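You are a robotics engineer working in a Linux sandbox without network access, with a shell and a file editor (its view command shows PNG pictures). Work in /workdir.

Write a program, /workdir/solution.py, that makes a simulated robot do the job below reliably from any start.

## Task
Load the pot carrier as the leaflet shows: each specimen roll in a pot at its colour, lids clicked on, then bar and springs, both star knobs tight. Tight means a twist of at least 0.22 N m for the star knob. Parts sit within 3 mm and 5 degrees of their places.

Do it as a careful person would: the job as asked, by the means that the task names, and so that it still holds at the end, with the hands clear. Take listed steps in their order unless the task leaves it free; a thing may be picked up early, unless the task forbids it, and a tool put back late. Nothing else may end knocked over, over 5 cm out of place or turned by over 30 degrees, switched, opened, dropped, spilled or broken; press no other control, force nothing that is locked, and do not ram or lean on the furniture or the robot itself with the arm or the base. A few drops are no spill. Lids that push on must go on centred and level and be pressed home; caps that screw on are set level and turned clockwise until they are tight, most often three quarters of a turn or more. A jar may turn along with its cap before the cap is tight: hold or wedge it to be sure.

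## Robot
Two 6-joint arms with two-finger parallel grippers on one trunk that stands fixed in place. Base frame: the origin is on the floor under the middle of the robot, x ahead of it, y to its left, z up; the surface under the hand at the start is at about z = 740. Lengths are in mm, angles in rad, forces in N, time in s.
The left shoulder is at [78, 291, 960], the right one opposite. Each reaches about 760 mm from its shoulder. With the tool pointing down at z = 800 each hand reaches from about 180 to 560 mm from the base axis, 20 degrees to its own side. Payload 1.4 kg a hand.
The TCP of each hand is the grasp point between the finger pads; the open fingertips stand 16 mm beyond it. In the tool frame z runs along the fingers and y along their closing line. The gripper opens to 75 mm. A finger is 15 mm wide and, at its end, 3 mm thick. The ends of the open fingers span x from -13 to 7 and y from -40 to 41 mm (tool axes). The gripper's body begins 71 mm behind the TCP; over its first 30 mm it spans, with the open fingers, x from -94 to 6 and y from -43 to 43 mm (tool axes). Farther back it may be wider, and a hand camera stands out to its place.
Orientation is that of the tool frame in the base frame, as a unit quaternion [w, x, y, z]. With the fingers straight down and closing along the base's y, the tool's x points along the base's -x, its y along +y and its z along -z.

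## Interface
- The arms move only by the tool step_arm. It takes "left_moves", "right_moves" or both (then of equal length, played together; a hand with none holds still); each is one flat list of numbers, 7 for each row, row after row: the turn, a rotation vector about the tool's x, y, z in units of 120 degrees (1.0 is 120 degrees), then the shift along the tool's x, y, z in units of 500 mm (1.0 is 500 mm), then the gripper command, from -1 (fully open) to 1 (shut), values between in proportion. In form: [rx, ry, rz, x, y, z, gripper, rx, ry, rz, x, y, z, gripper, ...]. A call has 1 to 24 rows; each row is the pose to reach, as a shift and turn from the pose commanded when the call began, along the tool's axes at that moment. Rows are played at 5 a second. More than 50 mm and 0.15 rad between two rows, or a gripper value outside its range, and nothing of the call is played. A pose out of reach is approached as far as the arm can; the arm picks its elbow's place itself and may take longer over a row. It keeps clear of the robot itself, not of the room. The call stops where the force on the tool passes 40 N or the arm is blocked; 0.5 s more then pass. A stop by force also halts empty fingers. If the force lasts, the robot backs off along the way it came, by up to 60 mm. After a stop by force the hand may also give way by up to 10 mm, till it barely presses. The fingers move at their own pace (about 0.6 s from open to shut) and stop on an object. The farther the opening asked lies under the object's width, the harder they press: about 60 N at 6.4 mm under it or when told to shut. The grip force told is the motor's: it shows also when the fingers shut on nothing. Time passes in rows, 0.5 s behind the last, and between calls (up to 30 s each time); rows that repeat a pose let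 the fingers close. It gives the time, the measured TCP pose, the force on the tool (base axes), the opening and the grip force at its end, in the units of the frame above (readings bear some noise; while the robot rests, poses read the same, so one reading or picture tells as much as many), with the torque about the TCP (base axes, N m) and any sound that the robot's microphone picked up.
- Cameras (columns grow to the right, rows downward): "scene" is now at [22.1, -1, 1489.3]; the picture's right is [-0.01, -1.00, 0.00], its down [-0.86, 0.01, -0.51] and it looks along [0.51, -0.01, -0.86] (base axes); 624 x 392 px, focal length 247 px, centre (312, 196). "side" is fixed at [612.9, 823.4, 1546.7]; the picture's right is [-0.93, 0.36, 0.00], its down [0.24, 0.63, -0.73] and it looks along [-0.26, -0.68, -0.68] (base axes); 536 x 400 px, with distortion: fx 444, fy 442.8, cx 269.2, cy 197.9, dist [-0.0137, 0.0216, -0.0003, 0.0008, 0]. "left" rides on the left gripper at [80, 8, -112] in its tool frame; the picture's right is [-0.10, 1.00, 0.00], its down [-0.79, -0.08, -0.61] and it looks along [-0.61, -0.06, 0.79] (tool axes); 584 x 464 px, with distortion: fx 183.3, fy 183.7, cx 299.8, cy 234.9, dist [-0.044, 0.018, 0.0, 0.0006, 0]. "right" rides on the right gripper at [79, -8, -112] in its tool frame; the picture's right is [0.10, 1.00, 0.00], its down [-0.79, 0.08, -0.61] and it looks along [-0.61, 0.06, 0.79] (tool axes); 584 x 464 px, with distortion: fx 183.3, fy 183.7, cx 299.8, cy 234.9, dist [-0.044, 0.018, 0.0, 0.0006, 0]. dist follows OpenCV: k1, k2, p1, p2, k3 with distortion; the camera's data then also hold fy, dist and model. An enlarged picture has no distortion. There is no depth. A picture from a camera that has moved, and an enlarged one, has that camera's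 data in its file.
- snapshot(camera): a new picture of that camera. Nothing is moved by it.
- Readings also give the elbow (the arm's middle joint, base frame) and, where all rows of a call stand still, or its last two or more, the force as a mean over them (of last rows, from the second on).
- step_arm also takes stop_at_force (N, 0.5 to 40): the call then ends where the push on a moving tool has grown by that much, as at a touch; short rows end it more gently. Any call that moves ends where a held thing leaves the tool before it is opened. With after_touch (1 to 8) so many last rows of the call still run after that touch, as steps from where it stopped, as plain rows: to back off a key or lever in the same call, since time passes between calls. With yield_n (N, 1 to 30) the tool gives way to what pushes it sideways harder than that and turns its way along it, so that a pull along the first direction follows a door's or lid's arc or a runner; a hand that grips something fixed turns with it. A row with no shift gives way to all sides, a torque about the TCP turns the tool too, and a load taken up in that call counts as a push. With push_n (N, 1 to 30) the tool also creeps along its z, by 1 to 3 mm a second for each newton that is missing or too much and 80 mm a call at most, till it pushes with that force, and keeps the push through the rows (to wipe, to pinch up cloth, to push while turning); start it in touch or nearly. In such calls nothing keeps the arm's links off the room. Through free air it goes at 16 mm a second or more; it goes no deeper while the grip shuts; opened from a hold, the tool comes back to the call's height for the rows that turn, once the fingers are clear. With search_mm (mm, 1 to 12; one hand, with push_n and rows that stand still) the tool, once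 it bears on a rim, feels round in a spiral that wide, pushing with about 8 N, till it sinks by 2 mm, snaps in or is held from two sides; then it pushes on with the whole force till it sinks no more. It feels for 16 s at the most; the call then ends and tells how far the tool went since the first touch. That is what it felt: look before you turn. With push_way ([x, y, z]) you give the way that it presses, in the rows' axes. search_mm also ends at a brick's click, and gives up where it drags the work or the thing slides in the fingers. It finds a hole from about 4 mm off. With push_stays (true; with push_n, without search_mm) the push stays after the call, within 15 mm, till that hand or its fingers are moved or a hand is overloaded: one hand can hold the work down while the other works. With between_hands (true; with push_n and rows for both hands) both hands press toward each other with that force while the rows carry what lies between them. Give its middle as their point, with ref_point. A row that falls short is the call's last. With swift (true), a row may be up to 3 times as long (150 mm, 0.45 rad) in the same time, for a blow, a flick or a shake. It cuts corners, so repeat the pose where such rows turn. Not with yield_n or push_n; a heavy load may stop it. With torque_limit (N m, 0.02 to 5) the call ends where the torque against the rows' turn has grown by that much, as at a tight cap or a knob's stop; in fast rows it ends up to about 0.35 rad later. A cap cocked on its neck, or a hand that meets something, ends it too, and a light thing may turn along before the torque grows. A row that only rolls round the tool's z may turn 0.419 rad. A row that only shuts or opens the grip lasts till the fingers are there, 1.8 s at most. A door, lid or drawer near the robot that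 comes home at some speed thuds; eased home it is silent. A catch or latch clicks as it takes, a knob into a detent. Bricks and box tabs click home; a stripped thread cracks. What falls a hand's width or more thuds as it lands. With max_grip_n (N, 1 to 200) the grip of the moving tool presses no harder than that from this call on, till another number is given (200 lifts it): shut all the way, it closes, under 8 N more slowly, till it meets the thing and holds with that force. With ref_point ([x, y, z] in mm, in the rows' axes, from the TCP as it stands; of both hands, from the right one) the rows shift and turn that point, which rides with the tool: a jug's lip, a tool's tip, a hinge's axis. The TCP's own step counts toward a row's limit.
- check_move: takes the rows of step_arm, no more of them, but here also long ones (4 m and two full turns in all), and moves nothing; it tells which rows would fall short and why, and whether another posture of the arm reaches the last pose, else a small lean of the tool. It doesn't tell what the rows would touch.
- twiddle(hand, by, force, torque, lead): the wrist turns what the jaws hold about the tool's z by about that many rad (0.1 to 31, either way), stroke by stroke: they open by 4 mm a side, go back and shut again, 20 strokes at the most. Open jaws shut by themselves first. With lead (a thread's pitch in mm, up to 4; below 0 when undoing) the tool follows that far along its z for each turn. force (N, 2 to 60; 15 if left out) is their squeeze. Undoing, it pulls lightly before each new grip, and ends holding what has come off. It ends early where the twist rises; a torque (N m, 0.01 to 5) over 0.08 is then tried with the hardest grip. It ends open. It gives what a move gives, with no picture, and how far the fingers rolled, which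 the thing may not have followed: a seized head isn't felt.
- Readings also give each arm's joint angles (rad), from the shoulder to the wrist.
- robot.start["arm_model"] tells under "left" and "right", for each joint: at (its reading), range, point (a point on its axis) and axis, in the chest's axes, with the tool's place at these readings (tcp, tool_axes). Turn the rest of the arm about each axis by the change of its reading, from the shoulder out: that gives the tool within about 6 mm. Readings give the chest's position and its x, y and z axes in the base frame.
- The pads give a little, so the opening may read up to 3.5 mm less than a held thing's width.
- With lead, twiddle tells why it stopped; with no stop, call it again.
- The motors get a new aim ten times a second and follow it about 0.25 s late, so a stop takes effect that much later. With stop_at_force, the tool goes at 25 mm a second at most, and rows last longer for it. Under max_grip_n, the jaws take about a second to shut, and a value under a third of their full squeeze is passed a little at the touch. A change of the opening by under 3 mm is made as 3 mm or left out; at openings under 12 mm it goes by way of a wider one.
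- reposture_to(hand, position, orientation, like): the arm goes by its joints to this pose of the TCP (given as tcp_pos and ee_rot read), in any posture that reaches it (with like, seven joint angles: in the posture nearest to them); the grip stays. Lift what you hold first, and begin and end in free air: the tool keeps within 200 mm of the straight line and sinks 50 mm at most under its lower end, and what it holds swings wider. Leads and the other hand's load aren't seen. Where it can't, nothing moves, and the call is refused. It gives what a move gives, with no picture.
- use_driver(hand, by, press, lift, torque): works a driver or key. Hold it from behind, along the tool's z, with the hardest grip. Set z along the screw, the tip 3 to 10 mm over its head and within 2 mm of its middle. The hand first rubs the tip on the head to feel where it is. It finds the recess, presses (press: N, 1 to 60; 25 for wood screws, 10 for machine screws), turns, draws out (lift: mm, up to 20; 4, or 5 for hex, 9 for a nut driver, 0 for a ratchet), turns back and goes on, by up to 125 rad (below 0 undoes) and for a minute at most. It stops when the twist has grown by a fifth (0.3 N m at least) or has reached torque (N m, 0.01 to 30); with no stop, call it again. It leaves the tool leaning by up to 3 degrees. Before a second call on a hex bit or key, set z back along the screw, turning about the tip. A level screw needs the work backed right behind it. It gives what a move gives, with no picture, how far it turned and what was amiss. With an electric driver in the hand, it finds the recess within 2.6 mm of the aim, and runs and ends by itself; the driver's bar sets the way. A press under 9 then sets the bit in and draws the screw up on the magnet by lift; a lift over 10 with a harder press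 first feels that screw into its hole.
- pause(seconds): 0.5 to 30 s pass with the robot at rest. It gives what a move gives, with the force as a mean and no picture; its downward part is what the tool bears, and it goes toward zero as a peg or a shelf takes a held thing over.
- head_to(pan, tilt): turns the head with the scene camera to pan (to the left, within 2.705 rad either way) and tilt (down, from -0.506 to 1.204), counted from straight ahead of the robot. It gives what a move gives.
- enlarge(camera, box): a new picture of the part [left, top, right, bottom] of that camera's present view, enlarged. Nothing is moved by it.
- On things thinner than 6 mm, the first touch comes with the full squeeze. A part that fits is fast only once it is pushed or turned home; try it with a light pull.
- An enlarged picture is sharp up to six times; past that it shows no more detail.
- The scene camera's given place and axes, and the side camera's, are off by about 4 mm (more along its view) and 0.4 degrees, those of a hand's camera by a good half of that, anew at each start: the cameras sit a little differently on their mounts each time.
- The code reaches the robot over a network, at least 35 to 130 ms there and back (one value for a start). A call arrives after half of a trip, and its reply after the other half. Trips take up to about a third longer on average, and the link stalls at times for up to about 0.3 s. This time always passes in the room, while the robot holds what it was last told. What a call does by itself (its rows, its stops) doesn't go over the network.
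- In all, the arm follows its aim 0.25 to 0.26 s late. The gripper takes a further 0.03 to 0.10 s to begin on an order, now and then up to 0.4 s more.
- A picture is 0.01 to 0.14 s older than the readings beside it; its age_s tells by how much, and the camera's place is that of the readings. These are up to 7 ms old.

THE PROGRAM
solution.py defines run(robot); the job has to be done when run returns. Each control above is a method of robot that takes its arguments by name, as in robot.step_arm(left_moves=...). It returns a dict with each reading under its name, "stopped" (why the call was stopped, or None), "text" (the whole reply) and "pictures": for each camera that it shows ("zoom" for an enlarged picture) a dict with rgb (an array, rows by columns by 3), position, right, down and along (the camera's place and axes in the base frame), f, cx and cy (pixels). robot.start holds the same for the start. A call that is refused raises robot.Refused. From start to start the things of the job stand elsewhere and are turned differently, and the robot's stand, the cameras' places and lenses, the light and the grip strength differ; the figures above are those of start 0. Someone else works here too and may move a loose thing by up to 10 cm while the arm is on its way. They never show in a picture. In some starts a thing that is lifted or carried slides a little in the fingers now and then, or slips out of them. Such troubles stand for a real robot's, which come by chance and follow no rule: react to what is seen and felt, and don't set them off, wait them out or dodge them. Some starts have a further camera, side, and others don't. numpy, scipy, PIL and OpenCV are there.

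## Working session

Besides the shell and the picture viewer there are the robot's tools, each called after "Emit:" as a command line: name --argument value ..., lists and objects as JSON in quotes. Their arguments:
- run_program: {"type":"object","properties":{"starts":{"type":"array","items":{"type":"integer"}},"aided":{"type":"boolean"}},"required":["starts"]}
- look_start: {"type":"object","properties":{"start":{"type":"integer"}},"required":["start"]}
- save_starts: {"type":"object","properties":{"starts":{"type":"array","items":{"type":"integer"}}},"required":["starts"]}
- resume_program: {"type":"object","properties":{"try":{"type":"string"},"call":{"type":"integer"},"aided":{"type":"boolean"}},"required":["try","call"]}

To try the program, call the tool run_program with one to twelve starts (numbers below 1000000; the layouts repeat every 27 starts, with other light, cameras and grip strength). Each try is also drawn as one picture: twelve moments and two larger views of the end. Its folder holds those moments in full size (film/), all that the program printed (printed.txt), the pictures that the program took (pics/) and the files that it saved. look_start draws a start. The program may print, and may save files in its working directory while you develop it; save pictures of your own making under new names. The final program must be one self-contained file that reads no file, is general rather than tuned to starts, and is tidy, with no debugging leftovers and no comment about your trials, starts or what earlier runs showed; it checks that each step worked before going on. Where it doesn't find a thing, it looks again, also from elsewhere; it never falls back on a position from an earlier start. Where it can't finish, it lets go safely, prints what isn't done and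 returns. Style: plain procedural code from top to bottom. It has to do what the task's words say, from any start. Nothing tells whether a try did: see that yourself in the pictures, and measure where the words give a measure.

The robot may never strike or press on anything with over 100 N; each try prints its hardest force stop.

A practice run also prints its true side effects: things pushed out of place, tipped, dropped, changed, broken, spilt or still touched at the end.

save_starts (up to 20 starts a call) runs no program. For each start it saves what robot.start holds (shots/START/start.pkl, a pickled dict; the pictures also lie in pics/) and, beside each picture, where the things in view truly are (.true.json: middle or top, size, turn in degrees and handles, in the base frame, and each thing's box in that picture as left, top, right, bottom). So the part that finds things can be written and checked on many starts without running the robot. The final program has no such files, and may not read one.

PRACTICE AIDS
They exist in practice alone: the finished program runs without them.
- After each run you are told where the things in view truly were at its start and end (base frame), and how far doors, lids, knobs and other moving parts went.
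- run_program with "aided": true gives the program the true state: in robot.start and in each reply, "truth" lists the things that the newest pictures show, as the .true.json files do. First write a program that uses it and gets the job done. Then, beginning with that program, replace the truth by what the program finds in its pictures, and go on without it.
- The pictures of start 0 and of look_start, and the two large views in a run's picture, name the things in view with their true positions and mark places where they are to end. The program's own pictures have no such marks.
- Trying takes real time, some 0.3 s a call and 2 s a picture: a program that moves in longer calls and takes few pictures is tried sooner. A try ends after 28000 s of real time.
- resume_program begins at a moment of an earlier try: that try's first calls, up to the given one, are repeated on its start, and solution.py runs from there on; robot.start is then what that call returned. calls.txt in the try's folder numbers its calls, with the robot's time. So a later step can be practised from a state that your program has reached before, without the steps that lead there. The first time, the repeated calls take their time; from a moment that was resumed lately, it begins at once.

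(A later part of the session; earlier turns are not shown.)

```bash
cd /workdir && cat src/f_motion.py src/g_survey.py src/h_handle.py
```

```text
# ----------------------------------------------------------------------------
# Moving and looking
# ----------------------------------------------------------------------------

LAG = np.radians([0.18, 0.3, 0.25, 0.2, 0.15, 0.12])  # friction holds each joint this far behind its aim
STIFFNESS = np.array([80, 80, 80, 10, 10, 10.0])  # N m per rad
WRIST_TORQUE = 0.85  # N m; a wrist joint that has to hold much more counts as blocked
WIDEST = 75.0

link = {}  # the robot, the last reply with readings, and the number of snaps heard


def read_joints(reply, hand):
    angles, side = reply[hand + "_joint angles"], SIDE[hand]
    q = np.array([-side * angles[0], angles[1], angles[3] - np.pi / 2, angles[4] - np.pi / 2,
                  side * (angles[5] - np.pi / 2), side * angles[6]])
    finer = solve_joints(hand, pose(forward(hand, q)[:3, :3], reply[hand + "_tcp_pos"]))
    return q if finer is None else finer


def take_in(reply):
    link["reply"] = reply
    link["snaps"] += any(line.startswith("heard") and ("snap" in line or "click" in line) for line in reply["text"].splitlines())
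    for hand in SIDE:
        q = read_joints(reply, hand)
        if np.abs(q - arms[hand]["q"]).max() > 0.0008:
            note_joints(hand, q)
        arms[hand]["opening"] = reply[hand + "_gripper_width"]
    return reply


def connect(robot):
    link.update(robot=robot, reply=robot.start, snaps=0)
    start_belief()
    for hand in SIDE:
        q, opening = read_joints(robot.start, hand), robot.start[hand + "_gripper_width"]
        arms[hand] = {"q": q, "goal": q, "aim": forward(hand, q), "sag": np.zeros(6), "way": np.zeros(6),
                      "opening": opening, "asked": opening, "load": 0.0}
        HAND_CAMERA[hand] = inverse(forward(hand, q)) @ make_view(hand, robot.start["pictures"][hand])["pose"]


def motor_angles(hand, q):
    """The angles that the motors have to read for the joints to stand truly at q."""
    return q - joint_errors(hand, q)[0] - value((hand, "play"))


def joints_now(hand):
    return arms[hand]["q"] + joint_errors(hand, arms[hand]["q"])[0] + value((hand, "play"))


def poses_between(first, second, step, angle=0.12):
    """Poses on the straight way from first to second, at most step mm and this angle apart."""
    twist, way = vector_of(first[:3, :3].T @ second[:3, :3]), second[:3, 3] - first[:3, 3]
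    count = max(1, int(np.ceil(max(np.linalg.norm(way) / step, np.linalg.norm(twist) / angle))))
    return [pose(second[:3, :3] @ rotation_of(-left * twist), second[:3, 3] - left * way) for left in np.arange(count)[::-1] / count]


def send(hand, aims, **options):
    """Play commanded tool poses; returns the last reply."""
    arm = arms[hand]
    aims = [step for first, second in zip([arm["aim"], *aims], aims) for step in poses_between(first, second, 45, 0.14)]
    for first in range(0, len(aims), 24):
        steps = [inverse(arm["aim"]) @ aim for aim in aims[first:first + 24]]
        rows = [[*vector_of(step[:3, :3]) / np.radians(120), *step[:3, 3] / 500, 1 - 2 * arm["asked"] / WIDEST] for step in steps]
        reply = take_in(link["robot"].step_arm(**{hand + "_moves": np.ravel(rows).tolist()}, **options))
        arm["aim"] = aims[first:first + 24][-1]
        if DEBUG: trace(hand, len(rows), options, reply)
        if reply["stopped"]:
            arm.update(aim=forward(hand, arm["q"]), goal=arm["q"], sag=np.zeros(6), way=np.zeros(6))
            break
    return reply


def levers(hand, q):
    """Joint torques per unit of force (N) and of torque (N m) that the pads exert."""
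    tool, points, axes = chain(hand, q)
    return np.hstack([np.cross(axes, apply(tool, [0, 0, PAD]) - points) / 1000, axes])


def give(hand, q, push):
    """How far the aims must lie beyond the joints to bear the load and push down, aslant if the wrist is too weak."""
    per_newton = levers(hand, q)[:, :3]
    slant = np.zeros(2)
    if push * np.abs(per_newton[3:5, 2]).max() > WRIST_TORQUE:
        slant = np.linalg.lstsq(per_newton[3:5, :2], per_newton[3:5, 2])[0] * (push - WRIST_TORQUE / np.abs(per_newton[3:5, 2]).max())
    return per_newton @ [*slant, 9.81 * arms[hand]["load"] - push] / STIFFNESS


def exerted(hand):
    """Force and torque that the pads exert, told from how far the joints are held off their aims."""
    arm = arms[hand]
    aim = solve_joints(hand, arm["aim"])
    torques = STIFFNESS * ((arm["q"] if aim is None else aim) - arm["q"] - arm["sag"] - LAG * arm["way"])
    weights = 1 / (STIFFNESS * LAG)
    return np.linalg.lstsq(np.vstack([levers(hand, arm["q"]) * weights[:, None], np.diag([0.1, 0.1, 0.1, 8, 8, 0.5])]),
                           np.r_[torques * weights, np.zeros(6)])[0]


def drive(hand, path, free=True, push=0.0, **options):
    """Take the motors through these angles, pushing down with a force; in free air their sag is learnt anew."""
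    arm, aims, last = arms[hand], [], arms[hand]["q"] if free else arms[hand]["goal"]
    for goal in path:
        arm["way"] = np.clip(arm["way"] + 4 * (goal - last) / LAG, -1, 1)
        aims.append(forward(hand, goal + arm["sag"] + LAG * arm["way"] + give(hand, goal, push)))
        last = goal
    arm["goal"] = last
    reply = send(hand, [*aims, aims[-1]], **options)
    if free:
        arm["sag"] = arm["sag"] + 0.7 * np.clip(arm["goal"] - arm["q"], -0.06, 0.06)
    return reply


def glide(hand, corners, step=28):
    """Go through the air by straight stretches in joint angles, easing in and out of each."""
    path, corners = [], [joints_now(hand), *corners]
    for first, second in zip(corners, corners[1:]):
        if np.abs(second - first).max() > 0.01:
            shares = np.linspace(0, 1, len(between(first, second, step)) + 3)[1:]
            path += [motor_angles(hand, first + (second - first) * (share - 0.1 * np.sin(2 * np.pi * share))) for share in [*shares, 1]]
    if path and drive(hand, path)["stopped"]:
        raise RuntimeError(f"the {hand} arm was stopped on its way")


def slide(hand, tool, step=6, free=True, **options):
    """Move the tool in a straight line to a pose, or as far as it can reach."""
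    start = where(hand) if free else forward(hand, arms[hand]["goal"] + joints_now(hand) - arms[hand]["q"])
    path = [solve_joints(hand, stage) for stage in poses_between(start, tool, step, 0.06)]
    path = [motor_angles(hand, q) for q in itertools.takewhile(lambda q: joint_room(q) > -0.1, path)]
    return drive(hand, path or [arms[hand]["q"]], free, **options)


def miss(hand, tool):
    """How far (mm) the pads are from where they would be at this pose; a turn counts a little."""
    error = inverse(tool @ shift(z=PAD)) @ where(hand) @ shift(z=PAD)
    return np.linalg.norm([*error[:3, 3], *(40 * vector_of(error[:3, :3]))])


def settle(hand, tool, tolerance=0.7):
    """Move to a pose nearby, and correct until the readings agree with it."""
    for attempt in range(7):
        if miss(hand, tool) < tolerance * (1 + 0.12 * attempt):
            break
        slide(hand, tool)
    if DEBUG: log('   settle', attempt, round(miss(hand, tool), 2))


def set_grip(hand, opening, **options):
    arms[hand]["asked"] = opening
    return send(hand, [arms[hand]["aim"]] * (6 if options else 3), **options)


def picture(camera, box=None):
    """A new picture, or an enlarged part of one."""
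    if box is None:
        view = make_view(camera, link["robot"].snapshot(camera=camera)["pictures"][camera])
    else:
        view = make_view(camera, link["robot"].enlarge(camera=camera, box=[float(edge) for edge in box])["pictures"]["zoom"])
    if camera in SIDE:
        q = solve_joints(camera, view["pose"] @ inverse(HAND_CAMERA[camera]))
        if q is not None and np.abs(q - arms[camera]["q"]).max() < 0.02:
            note_joints(camera, q)
    if DEBUG: record(view)
    return view


def box_around(view, points):
    """The part of a picture, shaped like the whole, that shows these places; None if enlarging would gain little."""
    pixels = to_pixels(view, apply(inverse(camera_frame(view)[0]), points))
    low, high = np.clip(pixels.min(0), 0, view["size"]), np.clip(pixels.max(0), 0, view["size"])
    size = view["size"] * max(np.max((high - low) / view["size"]), 1 / 6)
    corner = np.clip((low + high - size) / 2, 0, view["size"] - size)
    return [*corner, *(corner + size)] if size[0] < 0.75 * view["size"][0] else None


def look(hand, places, radius):
    """Fit the known parts to a hand's picture, then to an enlarged one of these places; returns how well each shows."""
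    view = picture(hand)
    support = fit_view(view, list(things))
    if DEBUG: show(view)
    box = box_around(view, np.vstack([circle(radius, 0, count=12) + place for place in places]))
    if box is not None:
        view = picture(hand, box)
        closer = fit_view(view, list(things))
        if DEBUG: show(view)
        support = {name: closer[name] if closer[name][0] > 0.8 * support[name][0] else support[name] for name in support}
    if DEBUG: log('   look', view['number'], {n: tuple(np.round(s, 2).tolist()) for n, s in support.items() if s[0] > .3 and (s[1] < .6 or min(np.linalg.norm(where(n)[:3, 3] - p) for p in places) < 70)})
    return support


def look_from_head(places, radius):
    """Fit the known parts to enlarged pictures of these places from the head; returns how well each part shows."""
    whole, shares = picture("scene"), []
    for place in places:
        view = picture("scene", box_around(whole, circle(radius, 0, count=12) + place))
        shares.append(fit_view(view, list(things)))
        if DEBUG: show(view)
    return {name: max(share[name] for share in shares) for name in things}


def travel(hand, q):
    """Go to these joint angles by a way that is clear of all that stands on the bench."""
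    price, corners = plan_way(hand, joints_now(hand), q, max(arms[hand]["opening"], arms[hand]["asked"]))
    if DEBUG: log('   way', round(price, 2), corners and [forward(hand, c)[:3, 3].round().tolist() for c in corners])
    if corners is None:
        raise RuntimeError(f"the {hand} hand has no clear way")
    glide(hand, corners[1:])
# ----------------------------------------------------------------------------
# Getting to know the bench and the arms
# ----------------------------------------------------------------------------

PARK = np.array([2.1, 0.0, 0.1, -0.1, 0.0, 0.0])
PARTS = {"carrier": ("carrier", ()), "bar": ("bar", ()),
         **{f"{kind} {number + 1}": (kind, ()) for kind, count in (("pot", 4), ("lid", 4), ("spring", 2), ("knob", 2))
            for number in range(count)},
         **{f"{colour} roll": ("roll", (colour,)) for colour in COLOURS}}


def park(hand):
    """Swing an arm out of the way, and out of the head's view."""
    goal, q = PARK * [SIDE[hand], 1, 1, 1, 1, 1], joints_now(hand)
    if np.abs(goal - q).max() < 0.15:
        return
    if room:
        travel(hand, goal)
    else:
        glide(hand, [lifted(hand, where(hand), max(1010 - where(hand)[2, 3], 0)), np.r_[q[0], goal[1:]], goal])


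def scene_views(pan):
    """The head's picture of the bench, and six enlarged parts of it."""
    take_in(link["robot"].head_to(pan=float(pan), tilt=0.97))
    whole = picture("scene")
    return [whole] + [picture("scene", np.tile(whole["size"], 2) * [left, top, left + 0.32, top + 0.32])
                      for left in (0.065, 0.34, 0.615) for top in (0.18, 0.435)]


def shows(support, least=0.55):
    """Whether a part was found where it is believed to be, or was too much hidden to tell."""
    return support[0] < 0.25 or support[1] > least


def survey():
    """Find every part that is not yet known, or no longer lies where it did; look to both sides if need be."""
    for hand in SIDE:
        park(hand)
    ahead = np.arctan2(*where("carrier")[1::-1, 3]) if "carrier" in things else link["reply"]["head pan, tilt"][0]
    last_seen = {}
    for number, pan in enumerate(ahead + np.array([0, 0.5, -0.5, 1.0, -1.0])):
        views = scene_views(pan)
        loose = [name for name in things if things[name]["parent"] is None and name != "carrier"]
        if number == 0 and loose:
            for name in loose:
                loosen(name, ON_TABLE * 1.5 + [0, 0, 0, 0, 0, 0.01 * (name == "bar")])
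            supports = [fit_view(view, list(things)) for view in views]
            for name in loose:
                shares = np.array([support[name] for support in supports])
                if shares.prod(1).sum() < 0.5 * max(shares[:, 0].sum(), 0.5):
                    last_seen[name] = where(name)[:3, 3]
                    del things[name]
        for name, (kind, colours) in PARTS.items():
            if name not in things and (name == "carrier" or "carrier" in things):
                if not (name in last_seen and search(views, name, kind, colours, last_seen[name])):
                    search(views, name, kind, colours)
                if DEBUG: (VERBOSE or name in last_seen or name not in things) and log('  found', name, name in things and where(name)[:2, 3], last_seen.get(name))
        if number == 0 or not room:
            first_views = views
        if "carrier" in things:
            note_clutter(map_clutter(first_views))
        if DEBUG: [(fit_view(v, list(things)), show(v)) for v in views[:1]]
        if all(name in things for name in PARTS):
            return
    raise RuntimeError("cannot find: " + ", ".join(name for name in PARTS if name not in things))


def calibrate(hand):
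    """Learn an arm's errors and its camera's mount from pictures of the bench and of its own fingertips."""
    middle = where("carrier")[:3, 3]
    ahead, distance = bearing(hand, middle), np.linalg.norm((middle - shoulder(hand))[:2])
    for swing, share, height, yaw, lean in ((0.3, 0.6, 270, -0.7, 0.15), (0, 0.75, 210, 0, 0.35), (-0.1, 0.8, 200, 0.7, 0.3)):
        direction = ahead + swing * SIDE[hand]
        place = shoulder(hand) + turn(2, direction) @ [min(share * distance, 440), 0, TABLE + height - shoulder(hand)[2]]
        travel(hand, lifted(hand, hand_pose(place, direction + yaw * SIDE[hand], lean), 0))
        look(hand, [apply(where("carrier"), [x, -40, 20]) for x in POST_X], 30)
    add_thing("fingertips", "fingertips", np.eye(4), np.zeros(6))
    put("fingertips", hand, np.eye(4), [0.1, 0.1, 0.1, 0, 0, 0])
    view = picture(hand)
    view = picture(hand, box_around(view, apply(where(hand), block((-25, 15), (-50, 50), (0, 20)))))
    view["mask"] = np.zeros(view["size"][::-1], np.uint8)
    fit_view(view, ["fingertips"])
    if DEBUG: show(view); log('  calibrated', hand, np.degrees(value((hand, 'offset'))), value((hand, 'mount')))
    del things["fingertips"]
    arms[hand]["calibrated"] = True


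def use(hand):
    """Make way for a hand, and calibrate it the first time."""
    park("right" if hand == "left" else "left")
    if "calibrated" not in arms[hand]:
        calibrate(hand)
# ----------------------------------------------------------------------------
# Taking a part, setting it down, pressing and turning it
# ----------------------------------------------------------------------------

TRIES = np.vstack([np.zeros((2, 3)), circle(1.2, 0, count=6)[[0, 3, 1, 4, 2, 5]], circle(2.3, 0, count=8)[[0, 4, 2, 6, 1, 5, 3, 7]]])
TIGHT = 0.4  # N m, with a reserve over the 0.22 that is asked for


def middle_of(name):
    return apply(where(name), [0, 0, SIZE[things[name]["kind"]][1] / 2])


def look_at(hand, name, *places):
    """Look at a part, and at further places, from a hand; returns whether the part is where it is believed to be."""
    radius, height = SIZE[things[name]["kind"]]
    ends = [apply(where(name), [0, 0, z]) for z in (0, height)]
    return shows(look(hand, [*ends, *places], 120 if name == "bar" else radius + 16)[name], 0.45)


def come_over(hand, name, tool_for, opening):
    """Bring the hand above a pose and then to it, looking at the part each time; False if it is not there."""
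    use(hand)
    arms[hand]["asked"] = opening
    lowest = apply(tool_for(), hand_points(hand, opening))[:, 2].min()
    travel(hand, lifted(hand, tool_for(), max(TABLE + 100 - lowest, 25)))
    if things[name]["parent"] is None:
        loosen(name, ON_TABLE * 1.5)
    if not look_at(hand, name):
        return False
    slide(hand, tool_for(), 12)
    return look_at(hand, name)


def take_hold(hand, name):
    """Note that a part now rides in a hand: midway between the pads, and square to them."""
    tool, kind = where(hand), things[name]["kind"]
    across = tool[:3, 1]
    along = unit(np.cross(across, UP))
    axes = np.array([along, across, np.cross(along, across)]).T
    pads = apply(tool, [0, 0, PAD])
    offset = axes.T @ (where(name)[:3, 3] - pads) * [1, 0, 1]
    put(name, hand, inverse(tool) @ pose(axes, pads + axes @ offset), [0.6, 0.25, 0.6, 0.006, 0.015, 0.008 * (kind == "bar")])
    arms[hand]["load"] = GRIP[kind][3]


def let_go(hand, name, parent, frame, sigmas):
    """Open the hand, and note where the part is left."""
    arms[hand]["load"] = 0.0
    drive(hand, [arms[hand]["goal"]], free=False)
    set_grip(hand, GRIP[things[name]["kind"]][1])
    put(name, parent, inverse(where(parent)) @ frame, sigmas)


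def holds(hand, name):
    return abs(arms[hand]["opening"] - 2 * SIZE[things[name]["kind"]][0] + 1.5) < 5


def back_off(hand):
    slide(hand, where(hand) @ shift(z=-BACK_OFF))


def pick(hand, name, tool_for):
    """Take a part off the bench; False if it is not where it was, or does not come with the hand."""
    kind = things[name]["kind"]
    if not come_over(hand, name, lambda: tool_for() @ shift(z=-BACK_OFF), GRIP[kind][1]):
        return False
    settle(hand, tool_for() @ shift(z=-(16 if kind == "bar" else BACK_OFF)), 0.7 if kind == "bar" else 2.0)
    slide(hand, tool_for(), free=False)
    if miss(hand, tool_for()) > 6 or not look_at(hand, name):
        back_off(hand)
        return False
    if kind != "bar":
        settle(hand, tool_for(), 1.0)
    set_grip(hand, 0, max_grip_n=GRIP[kind][2])
    lying = where(name)
    take_hold(hand, name)
    if holds(hand, name):
        slide(hand, shift(z=14) @ where(hand), 4)
        if DEBUG: log('   mass', round(exerted(hand)[2] / 9.81, 3))
    if holds(hand, name):
        return True
    let_go(hand, name, None, lying, ON_TABLE * 5)
    back_off(hand)
    return False


def carrying(hand, name, frame):
    """The tool pose that puts the held part at a pose."""
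    return frame @ inverse(where(name)) @ where(hand)


def yaw_prices(hand, name, place, rise):
    """Yaws at which a held round part could be set down at a place, and their prices."""
    offsets = np.radians(np.arange(-108, 109, 6))
    yaws = bearing(hand, place) + offsets
    tools = [carrying(hand, name, pose(turn(2, yaw), place)) for yaw in yaws]
    return yaws, grip_prices(hand, relief(), tools, GRIP[things[name]["kind"]][1], rise) + 0.25 * offsets**2


def line_up(hand, name, frame_for, height):
    """Hold a part at this height over its place, judged by looking at both."""
    for _ in range(3):
        settle(hand, carrying(hand, name, shift(z=height) @ frame_for()))
        look_at(hand, name, apply(frame_for(), [0, 0, height]))
        if name == "bar":
            look_from_head([apply(where("carrier"), [0.6 * x, -20, 110]) for x in POST_X], 110)
        if DEBUG: log('   in hand', value(name)[:3], np.degrees(value(name)[3:]), 'miss', round(miss(hand, carrying(hand, name, shift(z=height) @ frame_for())), 2))
        if miss(hand, carrying(hand, name, shift(z=height) @ frame_for())) < 1.5:
            break


def insert(hand, name, frame_for, rim):
    """Bring a held part over its place and lower it past a rim of this height; where it catches, try a little aside."""
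    travel(hand, lifted(hand, carrying(hand, name, shift(z=rim + 4) @ frame_for()), 14))
    loosen(name, [0.3, 0.05, 0.8, 0, 0.015, 0])
    look_at(hand, name, apply(frame_for(), [0, 0, rim]))
    for number, aside in enumerate(TRIES):
        if not holds(hand, name):
            return False
        if number % 4 < 1 or number == 1:
            line_up(hand, name, frame_for, rim + 4)
        tool = shift(*aside) @ carrying(hand, name, frame_for())
        settle(hand, shift(z=rim + 4) @ tool, 0.6)
        slide(hand, shift(z=max(rim - 7, 0)) @ tool, 3, free=False, push=0.3)
        if DEBUG: log('   peck', number, rim, (where(name) - frame_for())[:3, 3])
        if where(name)[2, 3] - frame_for()[2, 3] < max(rim - 4, 3):
            slide(hand, tool, 4, free=False, push=1.5)
            if DEBUG: log('   down', (where(name) - frame_for())[:3, 3])
            if where(name)[2, 3] - frame_for()[2, 3] < 4.5:
                return True
    return False


def press_home(hand, before):
    """Push down harder and harder until a snap is heard; returns whether there was one."""
    push = 0
    while push < 30 and link["snaps"] == before:
        push += 3
        if drive(hand, [arms[hand]["goal"]], free=False, push=push)["stopped"]:
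            push = 0
            break
        if DEBUG: log('   push', push, link['reply'][hand + '_wrist_force'], (forward(hand, arms[hand]['q']) - forward(hand, arms[hand]['goal']))[:3, 3])
    for lighter in range(push - 8, -8, -8):
        drive(hand, [arms[hand]["goal"]], free=False, push=max(lighter, 0))
    return link["snaps"] > before


def touch(hand, name, tool):
    """Put the shut fingertips on a part, at a pose given for where the part is now believed to be."""
    offset = tool[:3, 3] - where(name)[:3, 3]
    tool_for = lambda height: pose(tool[:3, :3], where(name)[:3, 3] + offset + height * UP)
    if not come_over(hand, name, lambda: tool_for(12), 0):
        return False
    settle(hand, tool_for(5), 1.2)
    slide(hand, tool_for(0), 3, free=False, push=2)
    return True


def drag(name):
    """Draw a lid over the bench to where it can be taken; False if there is no way."""
    plan = plan_drag(name)
    if plan is None:
        return False
    hand, tool, way = plan
    if touch(hand, name, tool):
        slide(hand, shift(*way) @ where(hand), 5, free=False, push=3)
        slide(hand, shift(z=25) @ where(hand))
        put(name, None, shift(*0.9 * way) @ where(name), ON_TABLE * 8)
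        if look_at(hand, name):
            return True
    survey()
    return True


def screw_down(hand, name, frame_for):
    """Turn a held knob clockwise about its post, stroke by stroke, until it is tight."""
    yaws, prices = yaw_prices(hand, name, frame_for(0)[:3, 3], 0)
    yaw = np.arctan2(where(name)[1, 0], where(name)[0, 0])
    low = high = np.argmin(np.abs(wrap(yaws - yaw)))
    yaw = yaws[low] + wrap(yaw - yaws[low])
    while low > 0 and prices[low - 1] < prices.min() + 2.5:
        low -= 1
    while high < len(yaws) - 1 and prices[high + 1] < prices.min() + 2.5:
        high += 1
    log('   strokes', np.degrees([yaws[low], yaw, yaws[high]]), prices)
    total = 0
    for stroke in range(14):
        while yaw > yaws[low]:
            yaw -= 0.06
            total += 0.06
            reply = slide(hand, carrying(hand, name, frame_for(yaw)), free=False, push=2)
            twist = -exerted(hand)[5]
            log('   turn', round(np.degrees(total)), 'lag', round(np.degrees(wrap(np.arctan2(where(name)[1, 0], where(name)[0, 0]) - yaw)), 1), (where(name) - frame_for(yaw))[:3, 3], exerted(hand), reply[hand + '_moment'], arms[hand]['opening'])
            if twist > TIGHT or reply["stopped"]:
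                return True
        set_grip(hand, GRIP["knob"][1])
        back = np.pi / 7 * np.floor((yaws[high] - yaw) / (np.pi / 7))
        for stage in np.linspace(yaw, yaw + back, 6)[1:]:
            slide(hand, carrying(hand, name, frame_for(stage)))
        yaw += back
        settle(hand, carrying(hand, name, frame_for(yaw)))
        picture(hand, [200, 130, 400, 289])
        set_grip(hand, 0, max_grip_n=GRIP["knob"][2])
    return False
```

```bash
cd /workdir && cat src/i_job.py dev/debug.py dev/lib.py build.py dev/fv.py dev/plan2.py dev/plantest.py
```

```text
# ----------------------------------------------------------------------------
# The job
# ----------------------------------------------------------------------------


def loose(kind):
    return [name for name in things if things[name]["kind"] == kind and things[name]["parent"] is None]


def easiest(names):
    """Of several like parts, the one that is easiest to take."""
    def price(name):
        kind = things[name]["kind"]
        return min(grips_at(relief(name), kind, where(name)[:3, 3] + GRIP[kind][0] * UP, 12).values(), default=(np.inf,))[0]
    return min(names, key=price)


def best_yaw(hand, name, place, rise):
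    yaws, prices = yaw_prices(hand, name, place, rise)
    if DEBUG: log('   yaw', round(np.degrees(yaws[prices.argmin()] - bearing(hand, place))), prices.min())
    return yaws[prices.argmin()]


def fetch(names, goal, rise):
    """Take one of these round parts in a way that suits its goal; returns the hand, the part and the yaw to set it at."""
    for _ in range(8):
        name = easiest(names)
        kind = things[name]["kind"]
        price, hand, lean, yaw, stop = plan_carry(name, goal, rise)
        if DEBUG: log('fetch', name, where(name)[:2, 3], round(price, 2), hand, lean, yaw and round(np.degrees(yaw - bearing(hand, where(name)[:3, 3]))), stop)
        if kind == "lid" and price > 4 and drag(name):
            continue
        if not np.isfinite(price):
            raise RuntimeError(f"the {name} is out of reach")
        if not pick(hand, name, lambda: pinch(where(name)[:3, 3] + GRIP[kind][0] * UP, yaw, np.radians(lean))):
            survey()
        elif stop is None:
            return hand, name, best_yaw(hand, name, goal, rise)
        else:
            frame = pose(turn(2, best_yaw(hand, name, stop, 12)), stop)
            insert(hand, name, lambda: frame, 3)
            let_go(hand, name, None, on_bench(where(name)[:3, 3]), ON_TABLE * 1.5)
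            back_off(hand)
            look_at(hand, name)
    raise RuntimeError(f"cannot take the {name}")


def seat(parent, point, yaw):
    """An upright pose at a point of another part."""
    return pose(turn(2, yaw), apply(where(parent), point))


def load_pot(x):
    point, rim = [x, 0, PLATE_TOP], RING_TOP - PLATE_TOP
    hand, name, yaw = fetch(loose("pot"), apply(where("carrier"), point), rim + 4)
    done = insert(hand, name, lambda: seat("carrier", point, yaw), rim)
    let_go(hand, name, "carrier", seat("carrier", point, yaw), ON_TABLE * 0.6)
    back_off(hand)
    log('placed', name, done, look_at(hand, name), value(name))
    return name


def load_roll(pot, colour):
    point, rim = [0, 0, 39], 41
    hand, name, yaw = fetch([colour + " roll"], apply(where(pot), point), rim + 4)
    done = insert(hand, name, lambda: seat(pot, point, yaw), rim)
    let_go(hand, name, pot, seat(pot, [0, 0, 4], yaw), ON_TABLE * 2)
    things[name]["shapes"] = []
    back_off(hand)
    log('placed', name, done, look_at(hand, pot))


def load_lid(pot):
    point, rim = [0, 0, LID_SEAT + 2], SIZE["pot"][1] - LID_SEAT - 2
    hand, name, yaw = fetch(loose("lid"), apply(where(pot), point), rim + 4)
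    before = link["snaps"]
    done = insert(hand, name, lambda: seat(pot, point, yaw), rim)
    snapped = press_home(hand, before)
    let_go(hand, name, pot, seat(pot, [0, 0, LID_SEAT], yaw), [0.5, 0.5, 2, 0.02, 0.02, 0])
    things[pot]["shapes"] = things[pot]["shapes"][1:]
    back_off(hand)
    log('placed', name, done, snapped, look_at(hand, name), value(name))
    if not snapped:
        options = touch_options(relief(name), apply(where(name), [0, 0, SIZE["lid"][1]]))
        _, hand, tool = min(options, key=lambda option: option[0] + 20 * np.abs(levers(option[1], solve_joints(*option[1:]))[3:5, 2]).max())
        touch(hand, name, tool)
        log('pressed', press_home(hand, before))
        slide(hand, shift(z=25) @ where(hand))


def load_bar():
    hand, flip, lean, cant = plan_bar()
    if not pick(hand, "bar", lambda: bar_grip(flip, lean)):
        raise RuntimeError("bar")
    done = insert(hand, "bar", lambda: over_posts(BAR_SEAT, cant, flip), POST_TOP - BAR_SEAT)
    let_go(hand, "bar", "carrier", over_posts(BAR_SEAT, 0, 0), [0.6, 0.6, 1, 0.01, 0.003, 0.003])
    back_off(hand)
    log('placed bar', done, look_at(hand, "bar"), value("bar"))


def load_spring(x):
    point = [x, 0, BAR_SEAT + SIZE["bar"][1]]
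    rim = POST_TOP - point[2]
    hand, name, yaw = fetch(loose("spring"), apply(where("carrier"), point), rim + 4)
    done = insert(hand, name, lambda: seat("carrier", point, yaw), rim)
    let_go(hand, name, "carrier", seat("carrier", point, yaw), [1, 1, 1, 0, 0, 0])
    back_off(hand)
    log('placed', name, done, look_at(hand, name), value(name))


def load_knob(x):
    point = [x, 0, POST_TOP - 8]
    hand, name, yaw = fetch(loose("knob"), apply(where("carrier"), point), 12)
    travel(hand, lifted(hand, carrying(hand, name, shift(z=12) @ seat("carrier", point, yaw)), 14))
    line_up(hand, name, lambda: seat("carrier", point, yaw), 12)
    for z in (10, 8, 6, 4, 2, 0, -2):
        slide(hand, shift(z=z) @ carrying(hand, name, seat("carrier", point, yaw)), free=False, push=1)
        log('   knob down', z, (where(name) - seat("carrier", point, yaw))[:3, 3], exerted(hand))
    point[2] = where(name)[2, 3] - TABLE
    picture(hand, [200, 130, 400, 289])
    done = screw_down(hand, name, lambda yaw: seat("carrier", point, yaw))
    let_go(hand, name, "carrier", seat("carrier", point, yaw), [1, 1, 3, 0, 0, 0])
    back_off(hand)
    log('placed', name, done, look_at(hand, name), value(name))


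def run(robot):
    connect(robot)
    try:
        survey()
        pots = {x: load_pot(x) for x in RING_X[::-1]}
        for x, colour in zip(RING_X, things["carrier"]["colours"]):
            load_roll(pots[x], colour)
        for x in RING_X:
            load_lid(pots[x])
        checkpoint('lids')
        load_bar()
        for x in POST_X:
            load_spring(x)
        checkpoint('springs')
        for x in POST_X:
            load_knob(x)
        for hand in SIDE:
            park(hand)
        look_from_head([where("carrier")[:3, 3] + 80 * UP], 220)
    except RuntimeError as error:
        print("Not done:", error)
import pickle, time, copy, traceback
np.set_printoptions(precision=2, suppress=True, linewidth=200)
DEBUG = True
LOGF = open('log.txt', 'w', buffering=1)
COUNT = {'call': 0, 'pic': 0}
def log(*a): print(*a, file=LOGF)
def trace(hand, n, options, reply):
    COUNT['call'] += 1
    extra = [l for l in reply['text'].split('\n') if not l.startswith(('time_s', 'left_', 'right_', 'chest', 'head', 'left joints', 'right joints', 'stops so far', 'stopped in'))]
    if extra or options or reply['stopped']:
        log('   call', COUNT['call'] + COUNT['pic'], 't', reply['time_s'], hand, n, options, 'F', reply[hand + '_wrist_force'], 'M', reply[hand + '_moment'], 'w', reply[hand + '_gripper_width'], reply[hand + '_gripper_force'], reply['stopped'], extra)
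def record(view):
    COUNT['pic'] += 1
    view['number'] = COUNT['pic']
    state = dict(belief=belief, arms=arms, things={n: {k: v for k, v in t.items()} for n, t in things.items()}, cams=HAND_CAMERA,
                 view={k: v for k, v in view.items() if k not in ('rgb', 'channels')}, jpg=cv2.imencode('.png', np.clip(view['rgb'] * 128, 0, 255).astype(np.uint8))[1])
    state['belief'] = {**belief, 'cov': belief['cov'].astype(np.float32)}
    if KEEP: pickle.dump(state, open('v%03d.pkl' % COUNT['pic'], 'wb'))
def show(view, text=''):
    im = np.clip(view['rgb'] * 150, 0, 255).astype(np.uint8)
    for l in view.get('lines', []):
        for p, g in zip(l['pixels'], l['good']): cv2.circle(im, tuple(int(x) for x in p * 8), 7, (0, 255, 0) if g else (255, 0, 255), -1, cv2.LINE_AA, 3)
    cv2.putText(im, f"{view['number']} {text}", (4, 16), 0, .55, (255, 255, 0), 2)
    cv2.imwrite('f%03d.jpg' % view['number'], im[..., ::-1], [cv2.IMWRITE_JPEG_QUALITY, 88])
KEEP = True
VERBOSE = False
def checkpoint(tag):
    log('checkpoint', tag, link['reply']['time_s'])
    pickle.dump(dict(belief=belief, arms=arms, things=things, cams=HAND_CAMERA, room=room, snaps=link['snaps'], count=COUNT, reply={k: v for k, v in link['reply'].items() if k != 'pictures'}), open(f'cp_{tag}.pkl', 'wb'))
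def restore(robot, path):
    S = pickle.load(open(path, 'rb'))
    belief.update(S['belief']); arms.update(S['arms']); things.update(S['things']); HAND_CAMERA.update(S['cams']); room.update(S['room'])
    link.update(robot=robot, reply=S['reply'], snaps=S['snaps'])
import glob,pickle,sys,time
sys.path.insert(0,'/workdir/dev')
for _f in sorted(glob.glob('/workdir/src/[a-z]_*.py')): exec(compile(open(_f).read(),_f,'exec'))
from mont import mont
np.set_printoptions(precision=2,suppress=True,linewidth=170)
def readpose(r,h):
    w,x,y,z=r[h+'_ee_rot'];return pose(Rotation.from_quat([x,y,z,w]).as_matrix(),r[h+'_tcp_pos'])
def set_arms(r):
    for h in SIDE:
        q=solve_joints(h,readpose(r,h));a=arms.setdefault(h,{'load':0.,'q':q+1})
        if np.abs(q-a['q']).max()>.004: set_slot((h,'play'),PLAY);a['dir']=np.sign(q-a['q']);a['q']=q
        a['opening']=r[h+'_gripper_width']
def draw(view,scale=1,mask=False):
    im=np.clip(view['rgb']*150,0,255).astype(np.uint8)
    if mask and 'mask' in view: im[...,2]=np.where(view['mask']>0,im[...,2]//2+100,im[...,2])
    im=cv2.resize(im,None,fx=scale,fy=scale,interpolation=cv2.INTER_CUBIC)
    for l in view.get('lines',[]):
        for p,g in zip(l['pixels'],l['good']): cv2.circle(im,tuple(int(x) for x in ((p+.5)*scale-.5)*8),8,(0,255,0) if g else (255,0,255),-1,cv2.LINE_AA,3)
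    return im
def kind_of(n):
    n=n.split()[-1]
    return n
def add_truth(th,sig=2.):
    for k,t in enumerate(th):
        kind=kind_of(t['name']);col=(t['name'].split()[0],) if kind=='roll' else ()
        s=ON_TABLE*sig
        if kind=='bar': s[5]=.02
        add_thing(f'{kind}{k}',kind,pose(turn(2,np.radians(t['yaw'])),[*t['centre'][:2],TABLE]),s,col)
def hand_cams(A):
    for h in SIDE:
        ls=[l for l in A if l['cam']==h and not l['zoom']]
        HAND_CAMERA[h]=inverse(readpose(ls[0]['read'],h))@make_view(h,ls[0]['pic'])['pose'] if ls else pose(rotation_of([-.533,-.483,1.415]),[79,-8,-112])

def set_pic(l):
    set_arms(l['read'])
    v=make_view(l['cam'],l['pic'])
    if l['cam'] in SIDE: arms[l['cam']]['q']=solve_joints(l['cam'],v['pose']@inverse(HAND_CAMERA[l['cam']]))
    return v
DEBUG=False

def log(*a): print(*a)
ORDER=[('carrier','carrier',()),('bar','bar',())]+[(f'pot{k}','pot',()) for k in range(4)]+[(f'lid{k}','lid',()) for k in range(4)]+[(c,'roll',(c,)) for c in COLOURS]+[(f'spring{k}','spring',()) for k in range(2)]+[(f'knob{k}','knob',()) for k in range(2)]
VERBOSE=False
def replay(run,n):
    d=sorted(glob.glob(f'/workdir/runs/{run}*'))[0]
    S=pickle.load(open(f'{d}/v{n:03d}.pkl','rb'))
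    belief.clear();belief.update(S['belief']);belief['cov']=belief['cov'].astype(float)
    arms.clear();arms.update(S['arms']);things.clear();things.update(S['things']);HAND_CAMERA.update(S['cams'])
    v=S['view'];v['rgb']=cv2.imdecode(S['jpg'],1).astype(np.float32)/128;v['channels']={};v['number']=n
    return v
#!/usr/bin/env python3
"""build.py final | debug [extra.py ...]"""
import glob, sys, re
parts = [open(f).read().strip('\n') for f in sorted(glob.glob('/workdir/src/[a-z]_*.py'))]
if sys.argv[1] == 'final':
    text = '\n\n\n'.join(parts) + '\n'
    text = ''.join(l for l in text.splitlines(True) if not l.strip().startswith('if DEBUG:'))
    assert 'DEBUG' not in text
else:
    text = '\n\n\n'.join(parts + [open('/workdir/dev/debug.py').read()] + [open(f).read() for f in sys.argv[2:]]) + '\n'
compile(text, 'solution.py', 'exec')
open('/workdir/solution.py', 'w').write(text)
print(len(text.splitlines()), 'lines')
import sys,glob,cv2
sys.path.insert(0,'/workdir/dev')
from mont import mont
d=sorted(glob.glob(f'/workdir/runs/{sys.argv[1]}*'))[0]
ims=[cv2.imread(f'{d}/f{n:03d}.jpg') for n in eval(sys.argv[2])]
mont([i for i in ims if i is not None],int(sys.argv[3]) if len(sys.argv)>3 else 3,rgb=False,scale=float(sys.argv[4]) if len(sys.argv)>4 else .75)
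from plantest import *
import lib
for s in eval(sys.argv[1]):
    F=setup(s);t=time.time()
    b=[n for n in things if n.startswith('bar')]
    if not b: continue
    T=where(b[0]);del things[b[0]];add_thing('bar','bar',T,np.zeros(6))
    for k,n in enumerate([n for n in things if n.startswith('pot')]): put(n,None,F@shift(RING_X[k],0,12),np.zeros(6))
    for n in [n for n in things if n.startswith('roll')]: del things[n]
    for k,n in enumerate([n for n in things if n.startswith('lid')]): put(n,None,F@shift(RING_X[k],0,83),np.zeros(6))
    print(s,F[:2,3].round(),(inverse(F)@T)[:2,3].round(),end=' ');lib.DEBUG=True;plan_bar();lib.DEBUG=False
from lib import *
from lay2 import truth
import json
C=json.load(open('/workdir/dev/carriers.json'))
def setup(s):
    start_belief()
    for h in SIDE: arms[h]={'load':0.,'q':np.array([2.1*SIDE[h],0,.1,-.1,0,0]),'opening':75.}
    x,y,a=C[str(s)];F=on_bench([x,y],a)
    add_thing('carrier','carrier',F,np.zeros(6),COLOURS);add_truth(truth(s))
    L=apply(inverse(F),np.dstack([BENCH,np.zeros(BENCH.shape[:2])]))
    note_clutter((((np.abs(L[...,0])<190)&(L[...,1]>150)&(L[...,1]<260))*250).astype(np.uint8))
    return F
if __name__=='__main__':
  for s in eval(sys.argv[1]):
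    F=setup(s);t=time.time();out=[]
    for kind,z,rise in(('pot',12,25),('roll',61,15),('lid',82,18),('spring',112,40),('knob',132,20)):
        if kind=='spring':
            for b in [n for n in things if n.startswith('bar')]: put(b,None,F@shift(z=98),np.zeros(6))
        xs=RING_X[::-1] if kind in('pot','roll','lid') else POST_X
        left=[n for n in things if things[n]['kind']==kind]
        for x in xs:
            if not left: break
            if kind=='roll':
                n=[n for n in left if things[n]['colours'][0]==COLOURS[RING_X.index(x)]]
                if not n: continue
                n=n[0];z=95
            else: n=min(left,key=lambda n:min(grips_at(relief(n),kind,where(n)[:3,3]+GRIP[kind][0]*UP,12).values(),default=(np.inf,))[0])
            left.remove(n);goal=apply(F,[x,0,z])
            p,h,lean,yaw,stop=plan_carry(n,goal,rise)
            out.append(f"{kind[0]}:{p:.1f}{h and h[0].upper()}{lean}{'*' if stop is not None else ''}")
            put(n,None,pose(position=goal if kind!='roll' else apply(F,[x,0,14])),np.zeros(6))
    print(s,round(time.time()-t),' '.join(out),flush=True)
```

```bash
cd /workdir && grep -n "checkpoint\|strokes\|knob down\|placed knob\|fetch knob" runs/015_start15/log.txt | cut -c1-260; grep -c turn runs/015_start15/log.txt; grep -n "heard" runs/015_start15/log.txt | cut -c1-260 | tail -20; ls runs/015_start15 | grep -v "^[fv][0-9]"
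```

```text
313:checkpoint lids 803.4
388:checkpoint springs 1025.6
389:fetch knob 2 [ 310.23 -274.88] 1.33 left 40 24 None
407:   knob down 10 [-3.16  0.21  7.45] [ 0.58  0.24 -0.9  -0.1  -0.02 -0.06]
408:   knob down 8 [-1.49 -0.82  7.18] [ 0.29  0.54 -0.78 -0.12  0.03 -0.09]
409:   knob down 6 [ 0.35 -0.88  6.06] [ 0.11  0.49 -0.91 -0.12 -0.01 -0.08]
410:   knob down 4 [ 1.19 -0.42  3.2 ] [-0.49  0.63 -0.09 -0.17  0.01 -0.11]
411:   knob down 2 [ 1.21 -0.53  3.15] [ 0.15  0.53 -1.12 -0.17  0.02 -0.11]
412:   knob down 0 [1.65 0.47 3.04] [ 0.86 -0.09 -2.45 -0.1  -0.03 -0.06]
413:   knob down -2 [1.66 0.36 3.18] [ 1.66 -0.22 -3.73 -0.11 -0.04 -0.06]
414:   strokes [-97.91 -13.69  70.09] [ inf  inf  inf  inf 1.46 0.9  0.39 0.33 0.27 0.22 0.18 0.13 0.1  0.07 0.04 0.02 0.01 0.   0.   0.   0.01 0.02 0.04 0.07 0.1  0.13 0.18 0.22 0.27 0.33 0.39 0.9  1.46  inf  inf  inf  inf]
1052:placed knob 2 False True [-0.11 -0.35 -5.31  0.    0.    0.  ]
1053:fetch knob 1 [ 250.99 -262.96] 0.15 right 10 36 None
1069:   knob down 10 [-2.01 -1.1   6.73] [0.   0.01 0.58 0.   0.03 0.01]
1070:   knob down 8 [-0.99 -0.43  3.89] [-0.27 -0.11  1.24 -0.03  0.05  0.  ]
1071:   knob down 6 [-0.91 -0.35  3.69] [-0.08 -0.04  0.19 -0.01  0.02  0.  ]
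1072:   knob down 4 [-0.89 -0.48  3.34] [-0.08  0.01 -0.01 -0.04  0.05 -0.  ]
1073:   knob down 2 [-0.85 -0.37  3.13] [ 0.05  0.04 -0.72 -0.03  0.05  0.  ]
1074:   knob down 0 [-0.66 -0.57  3.03] [ 0.21  0.17 -1.69 -0.03  0.02  0.02]
1075:   knob down -2 [-0.77 -0.22  2.9 ] [ 0.34  0.14 -2.23 -0.02  0.04  0.  ]
1076:   strokes [-84.29  23.62 131.71] [1.73 1.56 1.38 1.22 1.05 0.9  0.75 0.61 0.48 0.36 0.25 0.15 0.1  0.07 0.04 0.02 0.01 0.   0.   0.   0.01 0.02 0.04 0.07 0.1  0.15 0.25 0.36 0.48 0.61 0.75 0.9  1.05 1.22 1.38 1.56 1.73]
1737:placed knob 1 True True [-0.38 -0.66 -4.58  0.    0.    0.  ]
1245
225:   call 426 t 617.3 right 2 {} F [-4.2, -3.2, 20.1] M [-0.03, -0.05, 0.01] w 52.5 31.5 None ['heard: snap']
251:   call 470 t 671.6 right 2 {} F [0.3, -0.3, 13.9] M [0.04, -0.04, -0.03] w 53.1 26.2 None ['heard: snap']
280:   call 522 t 730.5 right 2 {} F [1.0, 0.6, 22.9] M [0.13, -0.02, -0.01] w 52.5 26.4 None ['heard: snap']
309:   call 571 t 795.7 right 2 {} F [0.3, 0.7, 20.4] M [0.0, 0.03, -0.01] w 52.8 25.7 None ['heard: snap']
calls.txt
cp_lids.pkl
cp_springs.pkl
film
film.png
log.txt
pics
printed.txt
solution.py
```

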